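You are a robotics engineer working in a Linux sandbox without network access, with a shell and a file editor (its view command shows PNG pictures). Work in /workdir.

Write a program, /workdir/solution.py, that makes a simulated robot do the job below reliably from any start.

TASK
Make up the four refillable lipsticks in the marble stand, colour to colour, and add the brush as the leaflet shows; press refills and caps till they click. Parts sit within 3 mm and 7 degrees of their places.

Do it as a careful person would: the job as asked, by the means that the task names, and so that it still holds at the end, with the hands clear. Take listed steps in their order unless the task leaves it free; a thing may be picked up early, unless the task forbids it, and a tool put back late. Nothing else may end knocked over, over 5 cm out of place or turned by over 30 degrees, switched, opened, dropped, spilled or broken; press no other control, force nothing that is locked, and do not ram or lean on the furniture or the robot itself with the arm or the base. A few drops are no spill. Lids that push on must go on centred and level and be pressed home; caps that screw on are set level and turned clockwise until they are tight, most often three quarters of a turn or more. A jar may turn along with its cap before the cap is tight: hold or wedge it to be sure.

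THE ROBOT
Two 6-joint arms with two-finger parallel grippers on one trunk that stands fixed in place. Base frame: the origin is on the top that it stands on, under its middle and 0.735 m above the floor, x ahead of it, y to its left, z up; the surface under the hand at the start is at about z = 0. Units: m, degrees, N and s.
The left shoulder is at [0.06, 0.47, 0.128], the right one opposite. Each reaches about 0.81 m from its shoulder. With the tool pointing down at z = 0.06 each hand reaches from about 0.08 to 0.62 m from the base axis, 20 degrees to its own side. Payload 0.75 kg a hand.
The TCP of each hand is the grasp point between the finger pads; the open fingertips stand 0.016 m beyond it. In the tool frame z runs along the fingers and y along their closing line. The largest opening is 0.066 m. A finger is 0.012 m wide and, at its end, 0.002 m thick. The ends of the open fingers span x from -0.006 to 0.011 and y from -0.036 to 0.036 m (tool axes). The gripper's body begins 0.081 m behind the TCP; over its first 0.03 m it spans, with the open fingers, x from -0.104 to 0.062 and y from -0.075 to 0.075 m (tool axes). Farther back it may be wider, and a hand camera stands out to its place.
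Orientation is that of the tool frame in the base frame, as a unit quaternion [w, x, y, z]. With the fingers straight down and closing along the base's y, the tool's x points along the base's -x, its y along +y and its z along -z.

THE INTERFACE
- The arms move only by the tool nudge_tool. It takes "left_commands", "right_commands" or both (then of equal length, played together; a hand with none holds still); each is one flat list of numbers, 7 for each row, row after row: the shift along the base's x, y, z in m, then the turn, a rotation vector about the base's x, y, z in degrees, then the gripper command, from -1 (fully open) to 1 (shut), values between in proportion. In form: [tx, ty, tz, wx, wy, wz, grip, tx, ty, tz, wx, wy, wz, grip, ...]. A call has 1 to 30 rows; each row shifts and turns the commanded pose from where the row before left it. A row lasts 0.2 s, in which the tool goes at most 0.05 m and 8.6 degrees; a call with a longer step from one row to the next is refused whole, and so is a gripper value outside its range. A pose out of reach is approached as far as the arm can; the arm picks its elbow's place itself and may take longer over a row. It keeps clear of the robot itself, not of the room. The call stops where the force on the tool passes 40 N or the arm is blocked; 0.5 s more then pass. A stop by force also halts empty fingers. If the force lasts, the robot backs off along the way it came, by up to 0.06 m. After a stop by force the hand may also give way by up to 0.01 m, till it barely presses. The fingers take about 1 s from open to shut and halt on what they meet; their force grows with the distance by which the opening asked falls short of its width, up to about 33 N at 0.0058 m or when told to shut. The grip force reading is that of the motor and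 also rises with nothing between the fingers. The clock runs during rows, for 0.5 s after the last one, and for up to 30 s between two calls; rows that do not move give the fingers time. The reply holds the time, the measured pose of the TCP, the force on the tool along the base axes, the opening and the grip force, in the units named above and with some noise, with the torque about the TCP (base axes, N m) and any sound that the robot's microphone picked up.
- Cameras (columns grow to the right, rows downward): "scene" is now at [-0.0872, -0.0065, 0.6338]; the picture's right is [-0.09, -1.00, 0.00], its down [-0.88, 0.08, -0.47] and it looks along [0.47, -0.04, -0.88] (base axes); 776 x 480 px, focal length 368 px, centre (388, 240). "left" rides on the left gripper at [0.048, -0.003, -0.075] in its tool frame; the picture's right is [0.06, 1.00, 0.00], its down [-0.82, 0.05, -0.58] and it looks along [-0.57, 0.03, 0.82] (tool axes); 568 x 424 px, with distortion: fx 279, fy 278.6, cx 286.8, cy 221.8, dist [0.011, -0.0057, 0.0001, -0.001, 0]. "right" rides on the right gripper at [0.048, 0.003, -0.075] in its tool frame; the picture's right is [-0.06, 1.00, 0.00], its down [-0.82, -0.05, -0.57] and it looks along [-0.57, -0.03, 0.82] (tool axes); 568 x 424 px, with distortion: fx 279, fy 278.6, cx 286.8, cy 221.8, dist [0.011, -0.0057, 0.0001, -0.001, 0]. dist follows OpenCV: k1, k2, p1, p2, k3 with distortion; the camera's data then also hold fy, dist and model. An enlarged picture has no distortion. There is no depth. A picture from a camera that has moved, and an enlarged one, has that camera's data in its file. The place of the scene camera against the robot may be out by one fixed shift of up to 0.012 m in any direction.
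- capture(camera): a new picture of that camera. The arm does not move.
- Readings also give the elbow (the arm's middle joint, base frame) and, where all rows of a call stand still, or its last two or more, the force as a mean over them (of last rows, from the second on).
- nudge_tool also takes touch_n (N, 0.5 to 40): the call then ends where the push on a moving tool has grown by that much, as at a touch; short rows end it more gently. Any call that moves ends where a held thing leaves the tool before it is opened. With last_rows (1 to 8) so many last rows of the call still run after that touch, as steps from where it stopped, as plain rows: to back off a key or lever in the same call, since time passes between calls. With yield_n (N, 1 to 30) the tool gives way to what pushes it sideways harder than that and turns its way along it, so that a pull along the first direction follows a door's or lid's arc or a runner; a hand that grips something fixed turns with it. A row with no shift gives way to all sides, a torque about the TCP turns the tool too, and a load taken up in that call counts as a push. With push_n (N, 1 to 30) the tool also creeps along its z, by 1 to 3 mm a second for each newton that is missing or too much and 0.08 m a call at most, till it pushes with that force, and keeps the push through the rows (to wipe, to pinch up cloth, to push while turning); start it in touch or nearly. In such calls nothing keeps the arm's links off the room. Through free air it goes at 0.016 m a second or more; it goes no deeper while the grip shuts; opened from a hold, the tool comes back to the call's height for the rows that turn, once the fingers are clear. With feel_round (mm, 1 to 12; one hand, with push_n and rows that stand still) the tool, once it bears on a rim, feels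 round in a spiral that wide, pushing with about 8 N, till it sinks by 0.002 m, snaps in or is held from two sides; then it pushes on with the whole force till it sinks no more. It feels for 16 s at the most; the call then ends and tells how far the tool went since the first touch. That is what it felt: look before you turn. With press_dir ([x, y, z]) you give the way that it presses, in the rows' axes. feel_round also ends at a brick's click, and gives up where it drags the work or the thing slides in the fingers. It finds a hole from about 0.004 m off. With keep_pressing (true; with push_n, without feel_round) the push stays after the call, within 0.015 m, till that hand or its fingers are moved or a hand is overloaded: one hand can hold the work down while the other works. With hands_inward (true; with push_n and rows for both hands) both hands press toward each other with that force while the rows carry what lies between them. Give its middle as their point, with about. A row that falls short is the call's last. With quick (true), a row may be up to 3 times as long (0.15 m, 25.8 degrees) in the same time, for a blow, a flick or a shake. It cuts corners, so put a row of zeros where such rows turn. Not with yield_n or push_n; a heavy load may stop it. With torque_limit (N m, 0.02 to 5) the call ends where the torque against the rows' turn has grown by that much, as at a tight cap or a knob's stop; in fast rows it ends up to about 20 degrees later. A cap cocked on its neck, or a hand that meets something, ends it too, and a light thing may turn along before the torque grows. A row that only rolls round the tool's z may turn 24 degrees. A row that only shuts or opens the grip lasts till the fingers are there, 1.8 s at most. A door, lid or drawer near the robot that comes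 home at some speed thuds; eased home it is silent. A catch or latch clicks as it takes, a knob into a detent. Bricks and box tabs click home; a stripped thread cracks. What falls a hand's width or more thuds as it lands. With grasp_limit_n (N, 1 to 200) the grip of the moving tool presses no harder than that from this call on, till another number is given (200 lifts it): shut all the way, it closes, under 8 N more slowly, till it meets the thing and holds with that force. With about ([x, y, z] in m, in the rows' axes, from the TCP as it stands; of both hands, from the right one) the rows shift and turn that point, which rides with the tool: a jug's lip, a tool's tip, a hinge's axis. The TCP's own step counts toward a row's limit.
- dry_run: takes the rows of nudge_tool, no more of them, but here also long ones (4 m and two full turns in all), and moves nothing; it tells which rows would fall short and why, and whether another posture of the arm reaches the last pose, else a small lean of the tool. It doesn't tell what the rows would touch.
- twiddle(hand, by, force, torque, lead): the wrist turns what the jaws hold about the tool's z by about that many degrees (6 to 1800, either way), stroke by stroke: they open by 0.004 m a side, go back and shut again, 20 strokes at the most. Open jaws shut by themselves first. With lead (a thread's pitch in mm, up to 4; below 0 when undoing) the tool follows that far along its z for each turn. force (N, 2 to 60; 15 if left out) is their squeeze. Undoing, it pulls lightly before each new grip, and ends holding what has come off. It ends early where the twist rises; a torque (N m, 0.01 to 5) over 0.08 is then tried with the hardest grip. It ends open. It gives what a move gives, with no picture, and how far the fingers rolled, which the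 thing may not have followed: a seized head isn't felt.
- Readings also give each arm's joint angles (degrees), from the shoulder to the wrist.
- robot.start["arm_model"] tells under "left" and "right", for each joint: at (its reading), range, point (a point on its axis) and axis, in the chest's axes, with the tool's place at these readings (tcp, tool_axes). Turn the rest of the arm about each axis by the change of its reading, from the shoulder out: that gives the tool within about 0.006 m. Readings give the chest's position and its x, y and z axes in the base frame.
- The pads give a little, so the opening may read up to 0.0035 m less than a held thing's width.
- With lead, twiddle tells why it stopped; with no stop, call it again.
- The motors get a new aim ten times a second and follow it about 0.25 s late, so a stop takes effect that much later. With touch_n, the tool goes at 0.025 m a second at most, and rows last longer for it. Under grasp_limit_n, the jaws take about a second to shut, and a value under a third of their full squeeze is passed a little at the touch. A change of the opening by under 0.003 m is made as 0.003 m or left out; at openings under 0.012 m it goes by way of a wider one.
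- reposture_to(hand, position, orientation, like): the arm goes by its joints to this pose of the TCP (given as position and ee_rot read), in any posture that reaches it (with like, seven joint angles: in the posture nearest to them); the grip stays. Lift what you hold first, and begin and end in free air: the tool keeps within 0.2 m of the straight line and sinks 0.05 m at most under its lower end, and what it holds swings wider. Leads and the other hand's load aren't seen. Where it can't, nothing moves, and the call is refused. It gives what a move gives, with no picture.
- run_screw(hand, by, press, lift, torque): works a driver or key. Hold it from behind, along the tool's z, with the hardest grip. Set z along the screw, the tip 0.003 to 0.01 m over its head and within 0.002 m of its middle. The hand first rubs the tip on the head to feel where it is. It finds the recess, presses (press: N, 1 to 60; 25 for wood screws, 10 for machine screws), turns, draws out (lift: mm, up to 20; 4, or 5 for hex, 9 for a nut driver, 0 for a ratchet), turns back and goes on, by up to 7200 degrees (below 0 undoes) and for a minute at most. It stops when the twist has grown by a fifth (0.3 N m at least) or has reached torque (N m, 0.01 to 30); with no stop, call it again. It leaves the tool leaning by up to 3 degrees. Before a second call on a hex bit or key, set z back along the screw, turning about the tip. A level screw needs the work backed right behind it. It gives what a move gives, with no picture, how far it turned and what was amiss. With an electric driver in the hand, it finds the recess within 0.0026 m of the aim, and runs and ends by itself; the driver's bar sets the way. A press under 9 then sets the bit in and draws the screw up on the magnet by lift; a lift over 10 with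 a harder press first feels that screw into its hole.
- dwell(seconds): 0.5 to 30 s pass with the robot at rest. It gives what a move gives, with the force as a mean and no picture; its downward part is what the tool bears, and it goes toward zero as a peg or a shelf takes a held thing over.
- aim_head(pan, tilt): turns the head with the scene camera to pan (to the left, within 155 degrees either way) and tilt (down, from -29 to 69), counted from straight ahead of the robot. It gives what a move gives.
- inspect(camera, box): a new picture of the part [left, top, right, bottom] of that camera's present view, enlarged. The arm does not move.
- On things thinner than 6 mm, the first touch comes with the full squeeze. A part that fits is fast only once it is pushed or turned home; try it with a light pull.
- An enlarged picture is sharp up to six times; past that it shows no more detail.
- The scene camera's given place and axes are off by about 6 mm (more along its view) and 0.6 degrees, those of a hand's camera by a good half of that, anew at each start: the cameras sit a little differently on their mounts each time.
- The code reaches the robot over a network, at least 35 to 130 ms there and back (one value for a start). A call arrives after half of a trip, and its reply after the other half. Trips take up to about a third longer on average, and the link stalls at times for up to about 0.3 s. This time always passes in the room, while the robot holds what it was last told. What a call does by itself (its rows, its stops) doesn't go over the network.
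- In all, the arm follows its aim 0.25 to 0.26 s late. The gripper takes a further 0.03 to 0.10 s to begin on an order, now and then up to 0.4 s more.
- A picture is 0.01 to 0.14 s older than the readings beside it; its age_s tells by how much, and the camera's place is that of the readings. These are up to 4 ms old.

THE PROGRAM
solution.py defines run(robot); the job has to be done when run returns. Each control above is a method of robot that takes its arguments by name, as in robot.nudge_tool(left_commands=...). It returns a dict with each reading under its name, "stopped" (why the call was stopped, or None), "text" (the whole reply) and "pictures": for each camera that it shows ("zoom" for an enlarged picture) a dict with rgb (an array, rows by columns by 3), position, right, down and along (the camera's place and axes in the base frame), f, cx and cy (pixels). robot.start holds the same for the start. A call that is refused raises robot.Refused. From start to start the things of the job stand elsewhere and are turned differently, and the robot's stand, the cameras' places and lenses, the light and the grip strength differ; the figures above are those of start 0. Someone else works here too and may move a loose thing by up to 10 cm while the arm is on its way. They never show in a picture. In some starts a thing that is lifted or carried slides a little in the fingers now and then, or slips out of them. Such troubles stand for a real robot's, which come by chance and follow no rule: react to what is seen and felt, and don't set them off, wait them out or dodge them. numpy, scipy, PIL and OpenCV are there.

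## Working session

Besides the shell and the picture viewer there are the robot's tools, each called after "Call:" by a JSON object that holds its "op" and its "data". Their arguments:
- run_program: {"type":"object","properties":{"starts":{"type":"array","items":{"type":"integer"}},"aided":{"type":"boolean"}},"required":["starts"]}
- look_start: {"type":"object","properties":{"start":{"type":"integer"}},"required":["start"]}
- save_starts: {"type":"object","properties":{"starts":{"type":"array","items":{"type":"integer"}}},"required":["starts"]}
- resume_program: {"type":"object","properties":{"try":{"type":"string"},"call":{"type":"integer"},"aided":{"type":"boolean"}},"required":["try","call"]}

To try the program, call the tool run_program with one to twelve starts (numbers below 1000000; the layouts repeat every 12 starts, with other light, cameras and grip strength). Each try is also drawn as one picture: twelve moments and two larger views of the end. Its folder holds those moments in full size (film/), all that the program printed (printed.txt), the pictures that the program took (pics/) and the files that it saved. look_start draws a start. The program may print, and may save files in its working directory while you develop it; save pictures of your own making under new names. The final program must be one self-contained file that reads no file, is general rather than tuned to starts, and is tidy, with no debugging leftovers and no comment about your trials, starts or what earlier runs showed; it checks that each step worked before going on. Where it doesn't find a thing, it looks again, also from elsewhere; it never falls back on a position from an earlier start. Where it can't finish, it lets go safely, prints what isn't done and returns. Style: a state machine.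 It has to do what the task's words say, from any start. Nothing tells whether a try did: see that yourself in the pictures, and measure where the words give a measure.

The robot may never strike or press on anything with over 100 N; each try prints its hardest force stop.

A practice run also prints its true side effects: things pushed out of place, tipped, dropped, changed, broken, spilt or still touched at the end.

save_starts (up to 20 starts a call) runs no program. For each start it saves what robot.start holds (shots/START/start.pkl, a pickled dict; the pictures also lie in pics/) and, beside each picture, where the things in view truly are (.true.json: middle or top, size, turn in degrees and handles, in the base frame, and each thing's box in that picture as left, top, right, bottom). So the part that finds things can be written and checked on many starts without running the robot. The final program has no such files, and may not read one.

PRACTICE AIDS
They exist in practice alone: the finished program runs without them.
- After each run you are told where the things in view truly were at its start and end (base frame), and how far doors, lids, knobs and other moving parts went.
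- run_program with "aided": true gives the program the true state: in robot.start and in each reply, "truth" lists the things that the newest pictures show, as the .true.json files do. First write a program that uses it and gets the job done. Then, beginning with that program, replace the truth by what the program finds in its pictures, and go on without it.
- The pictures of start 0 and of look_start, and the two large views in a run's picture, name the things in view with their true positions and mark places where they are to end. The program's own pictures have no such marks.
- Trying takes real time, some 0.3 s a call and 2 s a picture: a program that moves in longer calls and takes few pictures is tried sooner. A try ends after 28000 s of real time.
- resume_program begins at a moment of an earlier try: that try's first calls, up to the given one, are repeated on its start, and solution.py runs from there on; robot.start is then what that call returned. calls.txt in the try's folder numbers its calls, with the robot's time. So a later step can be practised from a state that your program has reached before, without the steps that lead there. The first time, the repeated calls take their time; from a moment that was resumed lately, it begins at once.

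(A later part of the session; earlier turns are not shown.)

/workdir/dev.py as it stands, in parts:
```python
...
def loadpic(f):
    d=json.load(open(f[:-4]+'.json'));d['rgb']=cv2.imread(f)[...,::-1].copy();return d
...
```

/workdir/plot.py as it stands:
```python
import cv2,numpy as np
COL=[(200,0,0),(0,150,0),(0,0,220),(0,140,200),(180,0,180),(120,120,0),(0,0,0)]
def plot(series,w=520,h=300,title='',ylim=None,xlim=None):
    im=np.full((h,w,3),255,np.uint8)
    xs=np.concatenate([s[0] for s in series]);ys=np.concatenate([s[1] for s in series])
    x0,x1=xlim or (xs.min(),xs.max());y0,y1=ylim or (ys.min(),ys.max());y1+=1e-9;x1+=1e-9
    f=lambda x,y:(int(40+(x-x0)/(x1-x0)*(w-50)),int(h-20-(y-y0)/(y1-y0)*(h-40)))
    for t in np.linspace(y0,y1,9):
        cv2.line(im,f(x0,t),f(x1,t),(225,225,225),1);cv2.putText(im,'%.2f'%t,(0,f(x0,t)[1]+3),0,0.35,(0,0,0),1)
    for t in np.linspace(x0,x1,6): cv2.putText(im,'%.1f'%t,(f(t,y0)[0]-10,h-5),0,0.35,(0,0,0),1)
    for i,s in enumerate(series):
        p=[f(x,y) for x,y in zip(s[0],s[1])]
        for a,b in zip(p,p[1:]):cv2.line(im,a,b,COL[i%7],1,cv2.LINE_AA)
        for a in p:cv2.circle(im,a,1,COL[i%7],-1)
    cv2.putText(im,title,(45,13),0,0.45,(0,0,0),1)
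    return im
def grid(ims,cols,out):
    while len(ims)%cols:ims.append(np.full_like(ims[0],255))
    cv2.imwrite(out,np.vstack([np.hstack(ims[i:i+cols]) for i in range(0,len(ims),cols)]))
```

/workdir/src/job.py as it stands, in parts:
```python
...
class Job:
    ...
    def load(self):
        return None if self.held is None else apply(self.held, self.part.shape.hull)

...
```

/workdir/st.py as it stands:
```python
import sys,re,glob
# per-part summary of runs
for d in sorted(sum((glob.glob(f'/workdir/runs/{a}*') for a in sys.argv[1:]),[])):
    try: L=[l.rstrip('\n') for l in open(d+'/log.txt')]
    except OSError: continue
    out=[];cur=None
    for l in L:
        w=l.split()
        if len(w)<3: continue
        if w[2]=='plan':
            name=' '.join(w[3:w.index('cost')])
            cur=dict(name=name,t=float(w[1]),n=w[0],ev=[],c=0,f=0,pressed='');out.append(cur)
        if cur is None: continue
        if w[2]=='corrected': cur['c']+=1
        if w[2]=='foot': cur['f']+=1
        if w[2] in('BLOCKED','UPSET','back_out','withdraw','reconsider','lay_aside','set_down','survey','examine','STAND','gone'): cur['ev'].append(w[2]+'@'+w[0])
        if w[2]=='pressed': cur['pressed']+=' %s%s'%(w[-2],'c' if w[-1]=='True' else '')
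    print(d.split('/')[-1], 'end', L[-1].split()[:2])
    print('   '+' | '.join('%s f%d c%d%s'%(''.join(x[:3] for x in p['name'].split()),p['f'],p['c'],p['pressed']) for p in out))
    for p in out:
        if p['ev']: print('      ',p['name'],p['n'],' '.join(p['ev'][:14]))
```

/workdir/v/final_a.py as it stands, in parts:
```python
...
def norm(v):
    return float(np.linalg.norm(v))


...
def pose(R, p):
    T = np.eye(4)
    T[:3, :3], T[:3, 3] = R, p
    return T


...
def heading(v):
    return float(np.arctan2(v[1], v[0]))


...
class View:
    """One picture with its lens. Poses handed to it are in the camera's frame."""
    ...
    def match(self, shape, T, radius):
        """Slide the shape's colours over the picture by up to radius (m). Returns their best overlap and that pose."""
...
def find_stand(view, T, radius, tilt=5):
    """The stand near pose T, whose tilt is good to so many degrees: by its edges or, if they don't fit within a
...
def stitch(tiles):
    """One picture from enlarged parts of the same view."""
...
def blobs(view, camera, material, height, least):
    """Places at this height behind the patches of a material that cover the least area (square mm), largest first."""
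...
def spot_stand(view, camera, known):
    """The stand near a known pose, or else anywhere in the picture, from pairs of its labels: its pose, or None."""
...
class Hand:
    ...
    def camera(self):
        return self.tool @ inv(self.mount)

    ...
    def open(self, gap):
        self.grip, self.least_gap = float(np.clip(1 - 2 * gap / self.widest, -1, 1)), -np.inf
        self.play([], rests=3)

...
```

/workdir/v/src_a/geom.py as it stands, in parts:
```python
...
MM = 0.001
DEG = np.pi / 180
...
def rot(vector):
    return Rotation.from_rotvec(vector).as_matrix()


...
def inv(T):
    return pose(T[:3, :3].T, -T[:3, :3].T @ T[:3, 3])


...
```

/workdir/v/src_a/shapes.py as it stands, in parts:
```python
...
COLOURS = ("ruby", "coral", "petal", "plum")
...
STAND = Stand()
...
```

Call:
{"op": "run_program", "data": {"starts": [32,33,34,35,36,37,38,39,40,41,42,43], "aided": false}}

```text
start 32: the program ran to its end; ended at 805 s after 540 calls; force stops 0; side effects: none; picture: runs/029_start32/film.png
truly, at the start (base frame, m): marble stand middle [0.168, -0.028, 0.013], turned -104.0 degrees; lipstick case middle [0.018, 0.299, 0.019], turned -93.0 degrees; lipstick case middle [0.075, 0.202, 0.019], turned -93.0 degrees; lipstick case middle [0.012, 0.214, 0.019], turned -93.0 degrees; lipstick case middle [0.078, 0.29, 0.019], turned -93.0 degrees; short lip brush middle [0.213, -0.269, 0.017], turned 1.0 degrees; lipstick refill middle [0.134, -0.236, 0.032], turned -89.0 degrees; refill case cap middle [0.193, 0.198, 0.028], turned -93.0 degrees; lipstick refill middle [0.049, -0.238, 0.032], turned -39.0 degrees; refill case cap middle [0.14, 0.293, 0.028], turned -93.0 degrees; lipstick refill middle [0.15, -0.306, 0.032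], turned 11.0 degrees; refill case cap middle [0.202, 0.284, 0.028], turned -93.0 degrees; lipstick refill middle [0.065, -0.307, 0.032], turned 61.0 degrees; refill case cap middle [0.133, 0.207, 0.028], turned -93.0 degrees; refill leaflet middle [0.456, -0.031, 0.133], turned -108.0 degrees; refill tray middle [0.124, -0.271, 0.009], turned -89.0 degrees
truly, at the end (base frame, m): marble stand middle [0.168, -0.028, 0.013], turned -104.0 degrees; lipstick case middle [0.197, 0.064, 0.029], turned -113.0 degrees; lipstick case middle [0.185, 0.016, 0.029], turned -74.0 degrees; lipstick case middle [0.173, -0.033, 0.029], turned -44.0 degrees; lipstick case middle [0.162, -0.081, 0.029], turned -105.0 degrees; short lip brush middle [0.15, -0.127, 0.069], turned -147.0 degrees; refill case cap middle [0.197, 0.064, 0.068], turned -81.0 degrees; refill case cap middle [0.185, 0.016, 0.068], turned -95.0 degrees; refill case cap middle [0.173, -0.033, 0.068], turned -103.0 degrees; refill case cap middle [0.162, -0.081, 0.068], turned -81.0 degrees; refill tray middle [0.124, -0.272, 0.009], turned -89.0 degrees; case tray middle [0.106, 0.249, 0.008], turned -93.0 degrees
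All four lipsticks are made up and the brush is in place.
real 1178 s

start 33: the program ran to its end; ended at 776 s after 513 calls; force stops 0; side effects: none; picture: runs/029_start33/film.png
truly, at the start (base frame, m): marble stand middle [0.13, -0.029, 0.013], turned -80.0 degrees; lipstick case middle [0.021, 0.272, 0.019], turned -86.0 degrees; lipstick case middle [0.09, 0.184, 0.019], turned -86.0 degrees; lipstick case middle [0.025, 0.187, 0.019], turned -86.0 degrees; lipstick case middle [0.081, 0.272, 0.019], turned -86.0 degrees; short lip brush middle [0.182, -0.273, 0.017], turned -3.0 degrees; lipstick refill middle [0.105, -0.236, 0.032], turned -93.0 degrees; refill case cap middle [0.207, 0.195, 0.028], turned -86.0 degrees; lipstick refill middle [0.02, -0.232, 0.032], turned -43.0 degrees; refill case cap middle [0.142, 0.282, 0.028], turned -86.0 degrees; lipstick refill middle [0.117, -0.306, 0.032], turned 7.0 degrees; refill case cap middle [0.205, 0.281, 0.028], turned -86.0 degrees; lipstick refill middle [0.032, -0.302, 0.032], turned 57.0 degrees; refill case cap middle [0.147, 0.196, 0.028], turned -86.0 degrees; refill leaflet middle [0.442, -0.077, 0.133], turned -81.0 degrees; case tray middle [0.114, 0.234, 0.008], turned -86.0 degrees
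truly, at the end (base frame, m): marble stand middle [0.13, -0.028, 0.013], turned -80.0 degrees; lipstick case middle [0.12, 0.068, 0.029], turned -69.0 degrees; lipstick case middle [0.128, 0.019, 0.029], turned -107.0 degrees; lipstick case middle [0.137, -0.03, 0.029], turned -81.0 degrees; lipstick case middle [0.145, -0.081, 0.029], turned -84.0 degrees; short lip brush middle [0.154, -0.126, 0.069], turned -94.0 degrees; refill case cap middle [0.12, 0.068, 0.068], turned -107.0 degrees; refill case cap middle [0.128, 0.019, 0.068], turned -59.0 degrees; refill case cap middle [0.137, -0.03, 0.068], turned -57.0 degrees; refill case cap middle [0.145, -0.081, 0.068], turned -131.0 degrees; refill tray middle [0.094, -0.27, 0.009], turned -93.0 degrees; case tray middle [0.114, 0.234, 0.008], turned -86.0 degrees; refill leaflet middle [0.442, -0.077, 0.133], turned -81.0 degrees
All four lipsticks are made up and the brush is in place.
real 1168 s

start 34: the program ran to its end; ended at 778 s after 508 calls; force stops 0; side effects: none; picture: runs/029_start34/film.png
truly, at the start (base frame, m): marble stand middle [0.119, -0.029, 0.013], turned -85.0 degrees; lipstick case middle [0.006, 0.289, 0.019], turned -89.0 degrees; lipstick case middle [0.069, 0.197, 0.019], turned -89.0 degrees; lipstick case middle [0.005, 0.204, 0.019], turned -89.0 degrees; lipstick case middle [0.066, 0.285, 0.019], turned -89.0 degrees; short lip brush middle [0.172, -0.265, 0.017], turned 2.0 degrees; lipstick refill middle [0.091, -0.233, 0.032], turned -88.0 degrees; refill case cap middle [0.187, 0.2, 0.028], turned -89.0 degrees; lipstick refill middle [0.006, -0.237, 0.032], turned -38.0 degrees; refill case cap middle [0.128, 0.292, 0.028], turned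 -89.0 degrees; lipstick refill middle [0.109, -0.303, 0.032], turned 12.0 degrees; refill case cap middle [0.19, 0.286, 0.028], turned -89.0 degrees; lipstick refill middle [0.024, -0.306, 0.032], turned 62.0 degrees; refill case cap middle [0.127, 0.206, 0.028], turned -89.0 degrees; refill leaflet middle [0.392, -0.032, 0.133], turned -102.0 degrees; case tray middle [0.097, 0.245, 0.008], turned -89.0 degrees
truly, at the end (base frame, m): marble stand middle [0.119, -0.029, 0.013], turned -85.0 degrees; lipstick case middle [0.117, 0.068, 0.029], turned -73.0 degrees; lipstick case middle [0.12, 0.018, 0.029], turned -86.0 degrees; lipstick case middle [0.125, -0.032, 0.029], turned -86.0 degrees; lipstick case middle [0.129, -0.082, 0.029], turned -76.0 degrees; short lip brush middle [0.132, -0.128, 0.069], turned -146.0 degrees; refill case cap middle [0.117, 0.068, 0.068], turned -106.0 degrees; refill case cap middle [0.12, 0.018, 0.068], turned -102.0 degrees; refill case cap middle [0.125, -0.032, 0.068], turned -69.0 degrees; refill case cap middle [0.129, -0.082, 0.068], turned -140.0 degrees; refill tray middle [0.086, -0.269, 0.009], turned -88.0 degrees; case tray middle [0.097, 0.245, 0.008], turned -89.0 degrees; refill leaflet middle [0.392, -0.032, 0.133], turned -102.0 degrees
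All four lipsticks are made up and the brush is in place.
real 1175 s

start 35: the program ran to its end; ended at 803 s after 531 calls; force stops 0; side effects: none; picture: runs/029_start35/film.png
truly, at the start (base frame, m): marble stand middle [0.139, -0.016, 0.013], turned -74.0 degrees; lipstick case middle [0.022, 0.297, 0.019], turned -94.0 degrees; lipstick case middle [0.077, 0.199, 0.019], turned -94.0 degrees; lipstick case middle [0.014, 0.212, 0.019], turned -94.0 degrees; lipstick case middle [0.082, 0.287, 0.019], turned -94.0 degrees; short lip brush middle [0.199, -0.283, 0.017], turned -8.0 degrees; lipstick refill middle [0.126, -0.238, 0.032], turned -98.0 degrees; refill case cap middle [0.195, 0.193, 0.028], turned -94.0 degrees; lipstick refill middle [0.042, -0.226, 0.032], turned -48.0 degrees; refill case cap middle [0.144, 0.289, 0.028], turned -94.0 degrees; lipstick refill middle [0.131, -0.309, 0.032], turned 2.0 degrees; refill case cap middle [0.206, 0.278, 0.028], turned -94.0 degrees; lipstick refill middle [0.047, -0.297, 0.032], turned 52.0 degrees; refill case cap middle [0.136, 0.203, 0.028], turned -94.0 degrees; refill leaflet middle [0.402, -0.092, 0.133], turned -86.0 degrees; refill tray middle [0.111, -0.271, 0.009], turned -98.0 degrees
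truly, at the end (base frame, m): marble stand middle [0.139, -0.016, 0.013], turned -74.0 degrees; lipstick case middle [0.118, 0.078, 0.029], turned -83.0 degrees; lipstick case middle [0.132, 0.03, 0.029], turned -101.0 degrees; lipstick case middle [0.146, -0.018, 0.029], turned -73.0 degrees; lipstick case middle [0.16, -0.066, 0.029], turned -73.0 degrees; short lip brush middle [0.173, -0.111, 0.069], turned -89.0 degrees; refill case cap middle [0.118, 0.078, 0.068], turned -100.0 degrees; refill case cap middle [0.132, 0.03, 0.068], turned -103.0 degrees; refill case cap middle [0.146, -0.018, 0.068], turned -57.0 degrees; refill case cap middle [0.16, -0.066, 0.068], turned -153.0 degrees; refill tray middle [0.111, -0.272, 0.009], turned -98.0 degrees; case tray middle [0.109, 0.245, 0.008], turned -94.0 degrees; refill leaflet middle [0.402, -0.092, 0.133], turned -86.0 degrees
All four lipsticks are made up and the brush is in place.
real 1215 s

start 36: the program ran to its end; ended at 1242 s after 863 calls; force stops 0; side effects: none; picture: runs/029_start36/film.png
truly, at the start (base frame, m): marble stand middle [0.15, -0.011, 0.013], turned -98.0 degrees; lipstick case middle [0.058, 0.287, 0.019], turned -88.0 degrees; lipstick case middle [0.123, 0.197, 0.019], turned -88.0 degrees; lipstick case middle [0.059, 0.202, 0.019], turned -88.0 degrees; lipstick case middle [0.118, 0.285, 0.019], turned -88.0 degrees; short lip brush middle [0.226, -0.281, 0.017], turned -10.0 degrees; lipstick refill middle [0.154, -0.234, 0.032], turned -100.0 degrees; refill case cap middle [0.241, 0.203, 0.028], turned -88.0 degrees; lipstick refill middle [0.07, -0.219, 0.032], turned -50.0 degrees; refill case cap middle [0.18, 0.293, 0.028],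 turned -88.0 degrees; lipstick refill middle [0.156, -0.305, 0.032], turned 0.0 degrees; refill case cap middle [0.242, 0.289, 0.028], turned -88.0 degrees; lipstick refill middle [0.073, -0.29, 0.032], turned 50.0 degrees; refill case cap middle [0.181, 0.207, 0.028], turned -88.0 degrees; refill leaflet middle [0.523, 0.021, 0.133], turned -94.0 degrees; case tray middle [0.149, 0.246, 0.008], turned -88.0 degrees
truly, at the end (base frame, m): marble stand middle [0.15, -0.011, 0.013], turned -98.0 degrees; lipstick case middle [0.058, 0.287, 0.019], turned -88.0 degrees; lipstick case middle [0.123, 0.197, 0.019], turned -88.0 degrees; lipstick case middle [0.059, 0.202, 0.019], turned -88.0 degrees; lipstick case middle [0.118, 0.285, 0.019], turned -88.0 degrees; lipstick refill middle [0.154, -0.234, 0.032], turned -100.0 degrees; refill case cap middle [0.241, 0.203, 0.028], turned -88.0 degrees; lipstick refill middle [0.07, -0.219, 0.032], turned -50.0 degrees; refill case cap middle [0.18, 0.293, 0.028], turned -88.0 degrees; refill case cap middle [0.242, 0.289, 0.028], turned -88.0 degrees; lipstick refill middle [0.073, -0.29, 0.032], turned 50.0 degrees; refill case cap middle [0.181, 0.207, 0.028], turned -88.0 degrees; case tray middle [0.149, 0.246, 0.008], turned -88.0 degrees; refill tray middle [0.138, -0.267, 0.009], turned -100.0 degrees; refill leaflet middle [0.523, 0.021, 0.133], turned -94.0 degrees
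calibrate: the right hand's camera doesn't find the stand
calibrate: the right hand's camera doesn't find the stand
calibrate: the right hand's camera doesn't find the stand
calibrate: the right hand's camera doesn't find the stand
calibrate: the right hand's camera doesn't find the stand
calibrate: the right hand's camera doesn't find the stand
calibrate: the right hand's camera doesn't find the stand
calibrate: the right hand's camera doesn't find the stand
calibrate: the right hand's camera doesn't find the stand
calibrate: the right hand's camera doesn't find the stand
calibrate: the right hand's camera doesn't find the stand
calibrate: the right hand's camera doesn't find the stand
calibrate: the right hand's camera doesn't find the stand
calibrate: the right hand's camera doesn't find the stand
calibrate: the right hand's camera doesn't find the stand
calibrate: the right hand's camera doesn't find the stand
calibrate: the right hand's camera doesn't find the stand
calibrate: the right hand's camera doesn't find the stand
calibrate: the right hand's camera doesn't find the stand
calibrate: the right hand's camera doesn't find the stand
calibrate: the right hand's camera doesn't find the stand
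calibrate: the right hand's camera doesn't find the stand
calibrate: the right hand's camera doesn't find the stand
Not done: plum case, petal case, coral case, ruby case, ruby refill, coral refill, petal refill, plum refill, plum cap, petal cap, coral cap, ruby cap, brush
real 1839 s

start 37: the program ran to its end; ended at 738 s after 517 calls; force stops 0; side effects: none; picture: runs/029_start37/film.png
truly, at the start (base frame, m): marble stand middle [0.143, -0.025, 0.013], turned -112.0 degrees; lipstick case middle [0.064, 0.285, 0.019], turned -87.0 degrees; lipstick case middle [0.13, 0.195, 0.019], turned -87.0 degrees; lipstick case middle [0.066, 0.2, 0.019], turned -87.0 degrees; lipstick case middle [0.124, 0.283, 0.019], turned -87.0 degrees; short lip brush middle [0.245, -0.285, 0.017], turned -4.0 degrees; lipstick refill middle [0.169, -0.246, 0.032], turned -94.0 degrees; refill case cap middle [0.248, 0.202, 0.028], turned -87.0 degrees; lipstick refill middle [0.084, -0.24, 0.032], turned -44.0 degrees; refill case cap middle [0.186, 0.291, 0.028], turned -87.0 degrees; lipstick refill middle [0.179, -0.317, 0.032], turned 6.0 degrees; refill case cap middle [0.248, 0.288, 0.028], turned -87.0 degrees; lipstick refill middle [0.094, -0.311, 0.032], turned 56.0 degrees; refill case cap middle [0.188, 0.205, 0.028], turned -87.0 degrees; refill leaflet middle [0.493, -0.083, 0.133], turned -85.0 degrees; refill tray middle [0.156, -0.28, 0.009], turned -94.0 degrees
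truly, at the end (base frame, m): marble stand middle [0.143, -0.025, 0.013], turned -112.0 degrees; lipstick case middle [0.184, 0.062, 0.029], turned -113.0 degrees; lipstick case middle [0.166, 0.016, 0.029], turned -52.0 degrees; lipstick case middle [0.147, -0.031, 0.029], turned -40.0 degrees; lipstick case middle [0.129, -0.077, 0.029], turned -51.0 degrees; short lip brush middle [0.111, -0.119, 0.069], turned -157.0 degrees; refill case cap middle [0.184, 0.062, 0.068], turned -153.0 degrees; refill case cap middle [0.166, 0.016, 0.068], turned -99.0 degrees; refill case cap middle [0.147, -0.031, 0.068], turned -101.0 degrees; refill case cap middle [0.129, -0.077, 0.068], turned -91.0 degrees; refill tray middle [0.157, -0.281, 0.009], turned -94.0 degrees; case tray middle [0.156, 0.244, 0.008], turned -87.0 degrees; refill leaflet middle [0.493, -0.083, 0.133], turned -85.0 degrees
All four lipsticks are made up and the brush is in place.
real 1151 s

start 38: the program ran to its end; ended at 781 s after 509 calls; force stops 0; side effects: none; picture: runs/029_start38/film.png
truly, at the start (base frame, m): marble stand middle [0.158, -0.024, 0.013], turned -105.0 degrees; lipstick case middle [0.022, 0.267, 0.019], turned -90.0 degrees; lipstick case middle [0.084, 0.174, 0.019], turned -90.0 degrees; lipstick case middle [0.02, 0.182, 0.019], turned -90.0 degrees; lipstick case middle [0.082, 0.262, 0.019], turned -90.0 degrees; short lip brush middle [0.168, -0.276, 0.017], turned 0.0 degrees; lipstick refill middle [0.089, -0.243, 0.032], turned -90.0 degrees; refill case cap middle [0.202, 0.176, 0.028], turned -90.0 degrees; lipstick refill middle [0.004, -0.243, 0.032], turned -40.0 degrees; refill case cap middle [0.144, 0.268, 0.028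], turned -90.0 degrees; lipstick refill middle [0.104, -0.313, 0.032], turned 10.0 degrees; refill case cap middle [0.206, 0.261, 0.028], turned -90.0 degrees; lipstick refill middle [0.019, -0.313, 0.032], turned 60.0 degrees; refill case cap middle [0.142, 0.182, 0.028], turned -90.0 degrees; refill leaflet middle [0.395, -0.034, 0.133], turned -86.0 degrees; case tray middle [0.112, 0.222, 0.008], turned -90.0 degrees
truly, at the end (base frame, m): marble stand middle [0.157, -0.024, 0.013], turned -105.0 degrees; lipstick case middle [0.187, 0.067, 0.029], turned -81.0 degrees; lipstick case middle [0.175, 0.019, 0.029], turned -63.0 degrees; lipstick case middle [0.162, -0.029, 0.029], turned -75.0 degrees; lipstick case middle [0.15, -0.077, 0.029], turned -78.0 degrees; short lip brush middle [0.138, -0.122, 0.069], turned -149.0 degrees; refill case cap middle [0.187, 0.067, 0.068], turned -138.0 degrees; refill case cap middle [0.175, 0.019, 0.068], turned -74.0 degrees; refill case cap middle [0.162, -0.029, 0.068], turned -100.0 degrees; refill case cap middle [0.15, -0.077, 0.068], turned -85.0 degrees; refill tray middle [0.078, -0.278, 0.009], turned -90.0 degrees; case tray middle [0.112, 0.222, 0.008], turned -90.0 degrees; refill leaflet middle [0.395, -0.034, 0.133], turned -86.0 degrees
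All four lipsticks are made up and the brush is in place.
real 1160 s

start 39: the program ran to its end; ended at 720 s after 502 calls; force stops 0; side effects: none; picture: runs/029_start39/film.png
truly, at the start (base frame, m): marble stand middle [0.131, -0.011, 0.013], turned -87.0 degrees; lipstick case middle [0.022, 0.31, 0.019], turned -95.0 degrees; lipstick case middle [0.075, 0.211, 0.019], turned -95.0 degrees; lipstick case middle [0.012, 0.225, 0.019], turned -95.0 degrees; lipstick case middle [0.081, 0.299, 0.019], turned -95.0 degrees; short lip brush middle [0.2, -0.271, 0.017], turned -8.0 degrees; lipstick refill middle [0.127, -0.227, 0.032], turned -98.0 degrees; refill case cap middle [0.192, 0.202, 0.028], turned -95.0 degrees; lipstick refill middle [0.043, -0.215, 0.032], turned -48.0 degrees; refill case cap middle [0.143, 0.299, 0.028], turned -95.0 degrees; lipstick refill middle [0.132, -0.298, 0.032], turned 2.0 degrees; refill case cap middle [0.205, 0.287, 0.028], turned -95.0 degrees; lipstick refill middle [0.048, -0.286, 0.032], turned 52.0 degrees; refill case cap middle [0.133, 0.214, 0.028], turned -95.0 degrees; refill leaflet middle [0.468, -0.127, 0.133], turned -94.0 degrees; case tray middle [0.107, 0.257, 0.008], turned -95.0 degrees
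truly, at the end (base frame, m): marble stand middle [0.131, -0.011, 0.013], turned -87.0 degrees; lipstick case middle [0.132, 0.085, 0.029], turned -71.0 degrees; lipstick case middle [0.135, 0.036, 0.029], turned -87.0 degrees; lipstick case middle [0.136, -0.015, 0.029], turned -108.0 degrees; lipstick case middle [0.14, -0.064, 0.029], turned -87.0 degrees; short lip brush middle [0.141, -0.11, 0.069], turned -147.0 degrees; refill case cap middle [0.132, 0.085, 0.068], turned -116.0 degrees; refill case cap middle [0.135, 0.036, 0.068], turned -68.0 degrees; refill case cap middle [0.136, -0.015, 0.068], turned -76.0 degrees; refill case cap middle [0.14, -0.064, 0.068], turned -156.0 degrees; refill tray middle [0.112, -0.261, 0.009], turned -97.0 degrees; case tray middle [0.107, 0.257, 0.008], turned -95.0 degrees; refill leaflet middle [0.468, -0.127, 0.133], turned -94.0 degrees
All four lipsticks are made up and the brush is in place.
real 1091 s

start 40: the program ran to its end; ended at 757 s after 529 calls; force stops 0; side effects: none; picture: runs/029_start40/film.png
truly, at the start (base frame, m): marble stand middle [0.103, -0.027, 0.013], turned -89.0 degrees; lipstick case middle [0.032, 0.262, 0.019], turned -86.0 degrees; lipstick case middle [0.1, 0.173, 0.019], turned -86.0 degrees; lipstick case middle [0.036, 0.177, 0.019], turned -86.0 degrees; lipstick case middle [0.092, 0.261, 0.019], turned -86.0 degrees; short lip brush middle [0.193, -0.279, 0.017], turned -4.0 degrees; lipstick refill middle [0.117, -0.24, 0.032], turned -94.0 degrees; refill case cap middle [0.218, 0.184, 0.028], turned -86.0 degrees; lipstick refill middle [0.032, -0.234, 0.032], turned -44.0 degrees; refill case cap middle [0.153, 0.271, 0.028], turned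 -86.0 degrees; lipstick refill middle [0.127, -0.311, 0.032], turned 6.0 degrees; refill case cap middle [0.216, 0.27, 0.028], turned -86.0 degrees; lipstick refill middle [0.042, -0.304, 0.032], turned 56.0 degrees; refill case cap middle [0.157, 0.185, 0.028], turned -86.0 degrees; refill leaflet middle [0.436, 0.028, 0.133], turned -99.0 degrees; refill tray middle [0.104, -0.274, 0.009], turned -94.0 degrees
truly, at the end (base frame, m): marble stand middle [0.103, -0.027, 0.013], turned -89.0 degrees; lipstick case middle [0.108, 0.069, 0.029], turned -78.0 degrees; lipstick case middle [0.108, 0.02, 0.029], turned -120.0 degrees; lipstick case middle [0.109, -0.03, 0.029], turned -120.0 degrees; lipstick case middle [0.11, -0.081, 0.029], turned -85.0 degrees; short lip brush middle [0.111, -0.127, 0.069], turned -149.0 degrees; refill case cap middle [0.108, 0.069, 0.068], turned -120.0 degrees; refill case cap middle [0.108, 0.02, 0.068], turned -62.0 degrees; refill case cap middle [0.109, -0.03, 0.068], turned -86.0 degrees; refill case cap middle [0.11, -0.081, 0.068], turned -147.0 degrees; refill tray middle [0.104, -0.274, 0.009], turned -94.0 degrees; case tray middle [0.125, 0.223, 0.008], turned -86.0 degrees; refill leaflet middle [0.436, 0.028, 0.133], turned -99.0 degrees
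All four lipsticks are made up and the brush is in place.
real 1147 s

start 41: the program ran to its end; ended at 782 s after 526 calls; force stops 0; side effects: none; picture: runs/029_start41/film.png
truly, at the start (base frame, m): marble stand middle [0.163, -0.031, 0.013], turned -76.0 degrees; lipstick case middle [0.086, 0.264, 0.019], turned -91.0 degrees; lipstick case middle [0.147, 0.17, 0.019], turned -91.0 degrees; lipstick case middle [0.083, 0.179, 0.019], turned -91.0 degrees; lipstick case middle [0.146, 0.258, 0.019], turned -91.0 degrees; short lip brush middle [0.23, -0.276, 0.017], turned 0.0 degrees; lipstick refill middle [0.151, -0.242, 0.032], turned -90.0 degrees; refill case cap middle [0.265, 0.171, 0.028], turned -91.0 degrees; lipstick refill middle [0.066, -0.242, 0.032], turned -40.0 degrees; refill case cap middle [0.208, 0.264, 0.028], turned -91.0 degrees; lipstick refill middle [0.166, -0.312, 0.032], turned 10.0 degrees; refill case cap middle [0.27, 0.257, 0.028], turned -91.0 degrees; lipstick refill middle [0.081, -0.312, 0.032], turned 60.0 degrees; refill case cap middle [0.205, 0.178, 0.028], turned -91.0 degrees; refill leaflet middle [0.455, 0.007, 0.133], turned -89.0 degrees; case tray middle [0.175, 0.218, 0.008], turned -91.0 degrees
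truly, at the end (base frame, m): marble stand middle [0.163, -0.031, 0.013], turned -76.0 degrees; lipstick case middle [0.146, 0.063, 0.029], turned -106.0 degrees; lipstick case middle [0.158, 0.015, 0.029], turned -97.0 degrees; lipstick case middle [0.17, -0.033, 0.029], turned -106.0 degrees; lipstick case middle [0.182, -0.082, 0.029], turned -76.0 degrees; short lip brush middle [0.194, -0.127, 0.069], turned -106.0 degrees; refill case cap middle [0.146, 0.063, 0.068], turned -137.0 degrees; refill case cap middle [0.158, 0.015, 0.068], turned -63.0 degrees; refill case cap middle [0.17, -0.033, 0.068], turned -75.0 degrees; refill case cap middle [0.182, -0.082, 0.068], turned -136.0 degrees; refill tray middle [0.142, -0.278, 0.009], turned -90.0 degrees; case tray middle [0.175, 0.218, 0.008], turned -91.0 degrees
All four lipsticks are made up and the brush is in place.
real 1170 s

start 42: the program ran to its end; ended at 774 s after 510 calls; force stops 0; side effects: none; picture: runs/029_start42/film.png
truly, at the start (base frame, m): marble stand middle [0.161, -0.024, 0.013], turned -102.0 degrees; lipstick case middle [0.029, 0.27, 0.019], turned -90.0 degrees; lipstick case middle [0.091, 0.177, 0.019], turned -90.0 degrees; lipstick case middle [0.027, 0.185, 0.019], turned -90.0 degrees; lipstick case middle [0.089, 0.265, 0.019], turned -90.0 degrees; short lip brush middle [0.215, -0.281, 0.017], turned -3.0 degrees; lipstick refill middle [0.138, -0.242, 0.032], turned -93.0 degrees; refill case cap middle [0.209, 0.18, 0.028], turned -90.0 degrees; lipstick refill middle [0.054, -0.237, 0.032], turned -43.0 degrees; refill case cap middle [0.151, 0.271, 0.028], turned -90.0 degrees; lipstick refill middle [0.149, -0.313, 0.032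], turned 7.0 degrees; refill case cap middle [0.213, 0.266, 0.028], turned -90.0 degrees; lipstick refill middle [0.065, -0.308, 0.032], turned 57.0 degrees; refill case cap middle [0.149, 0.185, 0.028], turned -90.0 degrees; refill leaflet middle [0.429, 0.018, 0.133], turned -104.0 degrees; case tray middle [0.119, 0.225, 0.008], turned -90.0 degrees
truly, at the end (base frame, m): marble stand middle [0.161, -0.024, 0.013], turned -102.0 degrees; lipstick case middle [0.187, 0.069, 0.029], turned -119.0 degrees; lipstick case middle [0.177, 0.02, 0.029], turned -118.0 degrees; lipstick case middle [0.166, -0.029, 0.029], turned -114.0 degrees; lipstick case middle [0.156, -0.077, 0.029], turned -91.0 degrees; short lip brush middle [0.146, -0.123, 0.069], turned -146.0 degrees; refill case cap middle [0.187, 0.069, 0.068], turned -82.0 degrees; refill case cap middle [0.177, 0.02, 0.068], turned -90.0 degrees; refill case cap middle [0.166, -0.029, 0.068], turned -87.0 degrees; refill case cap middle [0.156, -0.077, 0.068], turned -88.0 degrees; refill tray middle [0.126, -0.278, 0.009], turned -93.0 degrees; case tray middle [0.119, 0.225, 0.008], turned -90.0 degrees
All four lipsticks are made up and the brush is in place.
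real 1151 s

start 43: the program ran to its end; ended at 715 s after 500 calls; force stops 0; side effects: none; picture: runs/029_start43/film.png
truly, at the start (base frame, m): marble stand middle [0.15, -0.023, 0.013], turned -117.0 degrees; lipstick case middle [0.087, 0.287, 0.019], turned -92.0 degrees; lipstick case middle [0.146, 0.192, 0.019], turned -92.0 degrees; lipstick case middle [0.082, 0.202, 0.019], turned -92.0 degrees; lipstick case middle [0.147, 0.28, 0.019], turned -92.0 degrees; short lip brush middle [0.239, -0.274, 0.017], turned -3.0 degrees; lipstick refill middle [0.161, -0.236, 0.032], turned -93.0 degrees; refill case cap middle [0.264, 0.19, 0.028], turned -92.0 degrees; lipstick refill middle [0.077, -0.232, 0.032], turned -43.0 degrees; refill case cap middle [0.209, 0.284, 0.028], turned -92.0 degrees; lipstick refill middle [0.173, -0.307, 0.032], turned 7.0 degrees; refill case cap middle [0.271, 0.276, 0.028], turned -92.0 degrees; lipstick refill middle [0.088, -0.303, 0.032], turned 57.0 degrees; refill case cap middle [0.204, 0.198, 0.028], turned -92.0 degrees; refill leaflet middle [0.456, 0.022, 0.133], turned -87.0 degrees; case tray middle [0.175, 0.239, 0.008], turned -92.0 degrees
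truly, at the end (base frame, m): marble stand middle [0.15, -0.023, 0.013], turned -117.0 degrees; lipstick case middle [0.199, 0.06, 0.029], turned -130.0 degrees; lipstick case middle [0.177, 0.016, 0.029], turned -91.0 degrees; lipstick case middle [0.153, -0.029, 0.029], turned -61.0 degrees; lipstick case middle [0.131, -0.073, 0.029], turned -87.0 degrees; short lip brush middle [0.11, -0.115, 0.069], turned -162.0 degrees; refill case cap middle [0.199, 0.06, 0.068], turned -163.0 degrees; refill case cap middle [0.177, 0.016, 0.068], turned -118.0 degrees; refill case cap middle [0.153, -0.029, 0.068], turned -128.0 degrees; refill case cap middle [0.131, -0.073, 0.068], turned -74.0 degrees; refill tray middle [0.149, -0.271, 0.009], turned -93.0 degrees; case tray middle [0.175, 0.239, 0.008], turned -92.0 degrees
All four lipsticks are made up and the brush is in place.
real 1063 s
```

```bash
cd /workdir; head -40 runs/029_start36/log.txt; ls runs/029_start36/pics | head -30; cat show.py; python3 st.py 029_
```

```text
0 0 prepare 
1 2 travel cost 0.00 [0.0 0.0 0.0]
3 5 fingers 1.00 [3.3 1.9 -4.2 -0.0 -0.2 0.3]
4 7 travel cost 0.00 [0.0 0.0 0.0]
6 10 fingers 1.00 [1.3 1.8 3.5 0.1 0.1 0.1]
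6 10 survey 
6 10 travel cost 0.00 [0.0 0.0 0.0]
12 12 overview [108.2 92.4 45.5 79.5]
12 12 found petal cap 0.87 [233.5 293.8 27.0] [-0.0 -0.0 1.0] True
12 12 found coral cap 0.84 [171.5 296.7 27.1] [-0.0 0.0 1.0] True
12 12 found brush 0.83 [220.6 -273.7 16.2] [-0.2 -1.0 -0.0] True
12 12 found plum cap 0.83 [173.7 211.4 26.9] [-0.0 0.0 1.0] True
12 12 found ruby cap 0.82 [233.4 208.3 26.8] [-0.0 0.0 1.0] True
12 12 found coral refill 0.80 [65.9 -212.0 32.1] [-0.0 0.0 1.0] True
12 12 found coral case 0.76 [108.4 193.6 40.1] [-0.0 -0.0 1.0] True
12 12 found plum refill 0.75 [68.5 -282.9 32.0] [-0.0 0.0 1.0] True
12 12 found ruby case 0.75 [50.3 290.3 18.8] [-0.0 -0.0 1.0] True
12 12 found plum case 0.71 [110.2 288.3 18.5] [-0.0 -0.0 1.0] True
12 12 found petal refill 0.65 [153.0 -299.1 31.8] [-0.0 0.0 1.0] True
12 12 found ruby refill 0.65 [148.9 -226.5 32.0] [-0.0 0.0 1.0] True
12 12 found petal case 0.60 [52.6 206.6 19.0] [0.0 0.0 1.0] True
12 12 choose 
12 12 calibrate 
12 12 travel cost 0.12 [0.0 0.0 0.0]
15 45 stand 0.26
15 45 travel cost 0.19 [0.1 0.0 0.1]
17 49 stand 0.29
17 49 travel cost 0.01 [0.0 0.0 0.0]
19 52 stand 0.25
19 52 UPSET the right hand's camera doesn't find the stand
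19 52 recover 
19 52 prepare 
20 55 travel cost 0.00 [0.0 0.0 0.0]
22 56 fingers 1.00 [0.0 0.0 -0.0 -0.0 -0.1 0.0]
23 ! None ['right hand out of reach, approached as far as the arm can: row 7 (row 7: the arm is stretched; short by 0.008 m and 7.0 degrees)']
23 58 travel cost 0.00 [0.0 0.0 0.0]
25 63 fingers 1.00 [-0.0 -0.0 -0.0 0.0 0.0 0.0]
25 63 survey 
25 63 travel cost 0.00 [0.0 0.0 0.0]
31 66 overview [105.9 92.0 52.0 78.8]
000_left.json
000_left.png
000_right.json
000_right.png
000_scene.json
000_scene.png
003_zoom.json
003_zoom.png
007_zoom.json
007_zoom.png
011_zoom.json
011_zoom.png
012_zoom.json
012_zoom.png
013_zoom.json
013_zoom.png
014_zoom.json
014_zoom.png
018_zoom.json
018_zoom.png
021_zoom.json
021_zoom.png
023_zoom.json
023_zoom.png
027_zoom.json
027_zoom.png
031_zoom.json
031_zoom.png
034_zoom.json
034_zoom.png
from dev import *
run=sys.argv[1];crop=int(sys.argv[2]);want=sys.argv[3:]
ims=[]
for r in recs(run):
    if f"{r['n']}{r['tag'][0]}" in want:
        ims.append(overlay(rec_view(run,r),rec_shape(r),r['T'],crop or None,300 if crop else 520,' '.join(r['text'].split()[0:1]+r['text'].split()[2:5])))
grid(ims,5 if crop else 3,'v/m.png')
029_start32 end ['539', '802']
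   plucas f2 c8 11.3 | petcas f2 c3 6.5 | corcas f2 c5 6.3 | rubcas f2 c2 10.2 | rubref f2 c7 17.7c | corref f2 c4 20.0c | petref f2 c6 15.2c | pluref f2 c4 19.7c | plucap f1 c0 8.2c | petcap f2 c2 5.0c | corcap f2 c8 11.2c | rubcap f0 c0 | rubcap f2 c4 7.6c | bru f2 c4 10.8
       petal cap 357 BLOCKED@384
       ruby cap 435 survey@442 examine@449
029_start33 end ['512', '771']
   plucas f2 c7 6.2 | petcas f2 c0 6.0 | corcas f2 c4 6.4 | rubcas f2 c2 10.1 | rubref f2 c0 16.7c | corref f2 c0 21.0c | petref f2 c2 20.3c | pluref f2 c0 33.3 | pluref f0 c0 18.2c | plucap f1 c1 3.1c | petcap f2 c0 9.8c | corcap f2 c6 17.9c | rubcap f2 c1 7.7c | bru f3 c1 10.0
       plum cap 329 BLOCKED@350
       brush 470 STAND@489
029_start34 end ['507', '774']
   plucas f2 c4 9.1 | petcas f2 c6 7.7 | corcas f2 c1 5.5 | rubcas f2 c0 6.7 | rubref f2 c9 23.3c | corref f2 c8 15.4c | petref f2 c0 17.6c | pluref f2 c0 18.5c | plucap f1 c2 9.6c | petcap f2 c3 9.4c | corcap f2 c2 19.9c | rubcap f2 c1 10.0c | bru f2 c1 9.0
029_start35 end ['530', '800']
   plucas f2 c6 9.9 | petcas f2 c2 10.2 | corcas f2 c1 10.5 | rubcas f2 c0 9.0 | rubref f4 c16 25.6c | corref f2 c0 18.2c | petref f2 c0 13.4c | pluref f2 c3 10.5c | plucap f2 c2 13.4c | petcap f2 c5 11.0c | corcap f2 c1 7.0c | rubcap f2 c0 14.3c | bru f2 c3 8.6
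       ruby refill 152 BLOCKED@197 BLOCKED@200 back_out@200 withdraw@202
029_start36 end ['863', '1242']
   
029_start37 end ['516', '735']
   plucas f2 c0 8.6 | petcas f2 c7 9.8 | corcas f2 c2 8.8 | rubcas f2 c0 5.9 | rubref f2 c3 24.1c | corref f2 c2 26.5c | petref f2 c8 14.8c | pluref f2 c6 13.7c | plucap f1 c3 18.7c | petcap f2 c2 13.6c | corcap f2 c3 9.3c | rubcap f2 c4 12.1c | bru f2 c1 5.7
029_start38 end ['508', '777']
   plucas f2 c0 10.6 | petcas f2 c1 5.5 | corcas f2 c2 9.3 | rubcas f2 c0 7.6 | rubref f3 c3 13.1c | corref f2 c2 15.7c | petref f2 c5 17.0c | pluref f2 c0 18.4c | plucap f2 c1 11.6c | petcap f2 c6 5.7c | corcap f2 c1 15.1c | rubcap f2 c0 13.5c | bru f4 c8 5.8
       brush 441 BLOCKED@477 back_out@477 withdraw@479
029_start39 end ['501', '717']
   plucas f2 c2 5.4 | petcas f2 c0 8.6 | corcas f2 c0 8.3 | rubcas f2 c6 13.0 | rubref f2 c2 16.9c | corref f2 c4 10.3c | petref f2 c2 21.2c | pluref f2 c1 15.3c | plucap f1 c9 18.5c | petcap f2 c3 14.1c | corcap f2 c4 12.1c | rubcap f2 c2 22.8c | bru f2 c2 5.1
029_start40 end ['528', '754']
   plucas f2 c3 5.4 | petcas f2 c3 9.0 | corcas f2 c0 9.7 | rubcas f2 c7 9.6 | rubref f2 c2 13.7c | corref f2 c1 15.4c | petref f2 c3 22.2c | pluref f2 c4 12.2c | plucap f2 c13 17.9c | petcap f2 c2 18.5c | corcap f2 c2 16.8c | rubcap f2 c8 15.6c | bru f2 c2 8.9
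       plum cap 308 BLOCKED@350
029_start41 end ['525', '778']
   plucas f2 c13 7.7 | petcas f2 c15 9.9 | corcas f2 c0 6.5 | rubcas f2 c1 8.7 | rubref f2 c0 14.4c | corref f2 c2 17.4c | petref f2 c6 16.3c | pluref f2 c4 13.3c | plucap f1 c6 15.7c | petcap f2 c0 13.7c | corcap f2 c0 10.4c | rubcap f2 c2 16.0c | bru f2 c1 7.7
029_start42 end ['509', '770']
   plucas f2 c0 8.4 | petcas f2 c1 10.4 | corcas f2 c0 8.9 | rubcas f2 c6 9.8 | rubref f2 c1 20.1c | corref f2 c1 8.1c | petref f2 c0 19.2c | pluref f2 c0 22.5c | plucap f1 c4 11.6c | petcap f2 c4 12.5c | corcap f2 c0 10.9c | rubcap f2 c15 6.6c | bru f2 c9 8.6
029_start43 end ['499', '712']
   plucas f2 c0 6.7 | petcas f2 c5 10.5 | corcas f2 c2 8.2 | rubcas f2 c10 9.9 | rubref f2 c1 20.1c | corref f2 c1 12.9c | petref f2 c0 18.0c | pluref f2 c9 15.2c | plucap f1 c2 11.2c | petcap f2 c1 14.6c | corcap f2 c0 11.6c | rubcap f2 c11 12.0c | bru f2 c1 7.6
```

```bash
cd /workdir && cat dev.py; cat > ss.py <<'EOF'
from dev import *
import json
def pic(f):
    j=json.load(open(f+'.json')); rgb=cv2.imread(f+'.png')[...,::-1].copy()
    return j,rgb
d='runs/029_start36/pics/'
j,rgb=pic(d+'011_zoom'); print(j)
EOF
OMP_NUM_THREADS=1 python3 ss.py
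```

```text
import pickle,json,glob,os,sys,time
for _f in ('geom','shapes','vision','find','arm','plan','table','job'):
    if os.path.exists(f'/workdir/src/{_f}.py'): exec(compile(open(f'/workdir/src/{_f}.py').read(),f'src/{_f}.py','exec'))
np.set_printoptions(precision=2,suppress=True,linewidth=200)
U=np.array([MM,MM,MM,DEG,DEG,DEG])
def qR(q): return Rotation.from_quat([q[1],q[2],q[3],q[0]]).as_matrix()
def drawv(view,s=1.5,trace=None,text=''):
    im=cv2.resize(view.rgb[...,::-1],None,fx=s,fy=s,interpolation=cv2.INTER_CUBIC)
    px,w=trace or getattr(view,'trace',([],[]))
    for p,k in zip(px,w):
        cv2.circle(im,tuple(int(v) for v in np.round(np.clip((p+0.5)*s-0.5,-9999,9999)*16)),16,(0,255,0) if k>0.4 else (255,0,255),-1,cv2.LINE_AA,4)
    cv2.putText(im,text,(3,im.shape[0]-6),0,0.5,(0,255,255),1,cv2.LINE_AA)
    return im
from plot import *
def loadpic(f):
    d=json.load(open(f[:-4]+'.json'));d['rgb']=cv2.imread(f)[...,::-1].copy();return d
def truth_of(k):
    tr=json.load(open(f'/workdir/shots/{k%12}/pics/000_scene.true.json'))
    return tr if isinstance(tr,list) else tr['things']
import zlib
def recs(run): 
    return pickle.load(open(glob.glob(f'/workdir/runs/{run}*/recs.pkl')[0],'rb'))
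def rec_view(run,r):
    d=glob.glob(f'/workdir/runs/{run}*')[0]
    v=View(loadpic(pic_file(d,r['n'])),r['white'])
    v.hidden=np.unpackbits(np.frombuffer(zlib.decompress(r['hidden']),np.uint8))[:v.hidden.size].reshape(v.hidden.shape)
    v.ground=r.get('ground',v.ground)
    return v
def rec_shape(r):
    if r['tag']=='stand': return STAND
    n=r['part'].split();return shape_of(n[-1],COLOURS.index(n[0]) if len(n)>1 else 4)
def overlay(v,shape,T,crop=None,size=300,text='',dots=True):
    t=shape.edges(inv(T)[:3,3]);p=apply(T,t[:,:3]);px=v.project(p[v.shows(p)])
    im=np.clip(v.rgb[...,::-1].astype(float)*1.0,0,255).astype(np.uint8)
    if crop:
        m=v.project(apply(T,shape.middle));s=size/crop;M=np.array([[s,0,size/2-m[0]*s],[0,s,size/2-m[1]*s]]);sz=(size,size)
    else: s=size/568;M=np.array([[s,0,0],[0,s,0]]);sz=(size,int(424*s))
    im=cv2.warpAffine(im,M,sz,flags=cv2.INTER_CUBIC)
    for q in px*s+M[:,2]:
        if dots: cv2.circle(im,tuple(int(x) for x in np.round(q*16)),12,(0,255,0),-1,cv2.LINE_AA,4)
    cv2.putText(im,text,(3,im.shape[0]-6),0,0.45,(0,255,255),1,cv2.LINE_AA);return im
def pic_file(d,n):
    calls=[l.split() for l in open(d+'/calls.txt')]
    files=sorted(glob.glob(d+'/pics/*_zoom.png'),key=lambda f:int(os.path.basename(f).split('_')[0]))
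    off=next((int(c[0])-1 for c in calls if c[-1]=='capture'),0)
    ins=[int(c[0])-off for c in calls if c[-1]=='inspect']
    return files[len(files)-1-sum(1 for c in ins if c>n)]
{'position': [-0.0949, 0.0, 0.6274], 'right': [0.0013, -1.0, 0.0], 'down': [-0.9209, -0.0012, -0.3899], 'along': [0.3899, 0.0005, -0.9209], 'f': 757.5, 'cx': 773.2, 'cy': 480.0, 'age_s': 0.115}
```

```bash
cd /workdir && cat > ss.py <<'EOF'
from dev import *
d='runs/029_start36/pics/'
P=stitch([loadpic(d+'%03d_zoom.png'%k) for k in (11,12,13,14)])
view=View(P); camera=view.given
spots = [blobs(view, camera, colour, STAND.height, 100) for colour in range(4)]
for c,s in enumerate(spots): print(COLOURS[c],np.array(s)/MM)
for i, j in itertools.combinations(range(4), 2):
    for a, b in itertools.product(spots[i], spots[j]):
        if abs(norm(b - a) / norm(STAND.labels[j] - STAND.labels[i]) - 1) < 0.12:
            R = rot(Z * heading(b - a)); G=pose(R, a - R @ STAND.labels[i])
            s,T=view.match(STAND,inv(camera)@G,5*MM)
            T2,sh=find_stand(view,T,10*MM)
            print(i,j,G[:3,3]/MM,'%.0f'%(heading(G[:3,0])/DEG),'match %.2f'%s,'fit %.2f'%sh,(camera@T2)[:3,3]/MM,heading((camera@T2)[:3,0])/DEG)
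S=spot_stand(view,camera,None); print(S[:3,3]/MM,heading(S[:3,0])/DEG)
im=view.rgb[...,::-1].copy()
m=np.zeros_like(im)
for k,c in enumerate([(0,0,255),(0,160,255),(255,160,255),(255,0,100)]): m=np.maximum(m,(view.maps[k][...,None]*np.array(c)).astype(np.uint8))
cv2.imwrite('v/m.png',np.vstack([im[200:650],m[200:650]]))
EOF
OMP_NUM_THREADS=1 python3 ss.py
```

```text
ruby [[ 250.75  220.44   26.  ]
 [ 546.76  119.36   26.  ]
 [  56.59  302.88   26.  ]
 [ 165.46 -242.28   26.  ]
 [ 503.25  -44.16   26.  ]]
coral [[ 183.46  310.85   26.  ]
 [ 536.85   89.94   26.  ]
 [ 124.98  209.86   26.  ]
 [ 132.71   43.77   26.  ]
 [  77.45 -227.48   26.  ]
 [ 501.47  -74.04   26.  ]]
petal [[ 243.56  301.93   26.  ]
 [ 139.83   95.18   26.  ]
 [ 528.68   61.13   26.  ]
 [ 245.8   217.23   26.  ]
 [ 548.02  121.63   26.  ]
 [  55.82  210.57   26.  ]
 [ 514.81  235.     26.  ]
 [  47.87  286.29   26.  ]
 [ 170.45 -246.78   26.  ]
 [ 499.52 -103.98   26.  ]]
plum [[ 186.95  222.92   26.  ]
 [ 522.79   32.42   26.  ]
 [ 118.89  -56.31   26.  ]
 [ 118.97  300.7    26.  ]
 [  80.68 -304.3    26.  ]
 [ 497.78 -134.07   26.  ]
 [ 106.13  284.26   26.  ]
 [ 149.83 -295.24   26.  ]
 [  57.1   213.34   26.  ]]
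0 2 [ 80.34 206.78  25.9 ] -90 match 0.24 fit 0.13 [ 78.28 209.17  37.  ] -90.56525467582254
0 2 [501.9   54.83  25.9 ] 76 match 0.19 fit 0.12 [502.82  63.64  16.03] 75.65866256237057
0 3 [156.07 249.35  25.9 ] 149 match 0.34 fit 0.19 [148.12 249.41  45.19] 149.66898696356066
0 3 [153.1 236.7  25.9] 156 match 0.30 fit 0.16 [163.21 250.    20.41] 149.7933196970872
0 3 [151.17 273.66  25.9 ] -32 match 0.34 fit 0.17 [158.68 272.09  26.53] -31.186086966607164
1 2 [114.69  92.6   25.9 ] 82 match 0.46 fit 0.36 [108.24  92.41  45.46] 79.48086235805697
1 3 [209.81 265.96  25.9 ] -88 match 0.40 fit 0.19 [220.46 263.16  32.07] -88.09880755174734
1 3 [ 97.45 254.04  25.9 ] 94 match 0.34 fit 0.22 [106.29 247.37  21.07] 93.96254946996515
1 3 [150.76  -5.05  25.9 ] -98 match 0.40 fit 0.52 [145.45  -5.49  40.12] -97.79716453005713
1 3 [ 127.73 -240.93   25.9 ] -43 match 0.29 fit 0.15 [ 128.94 -228.53   26.36] -43.235832264764085
1 3 [486.41 -24.21  25.9 ] 79 match 0.25 fit 0.15 [489.16 -22.82  32.89] 73.58801805682573
2 3 [ 194.64 -252.62   25.9 ] -113 match 0.21 fit 0.14 [ 195.13 -258.95   33.97] -112.62738147449755
[108.24  92.41  45.46] 79.48086235805697
```

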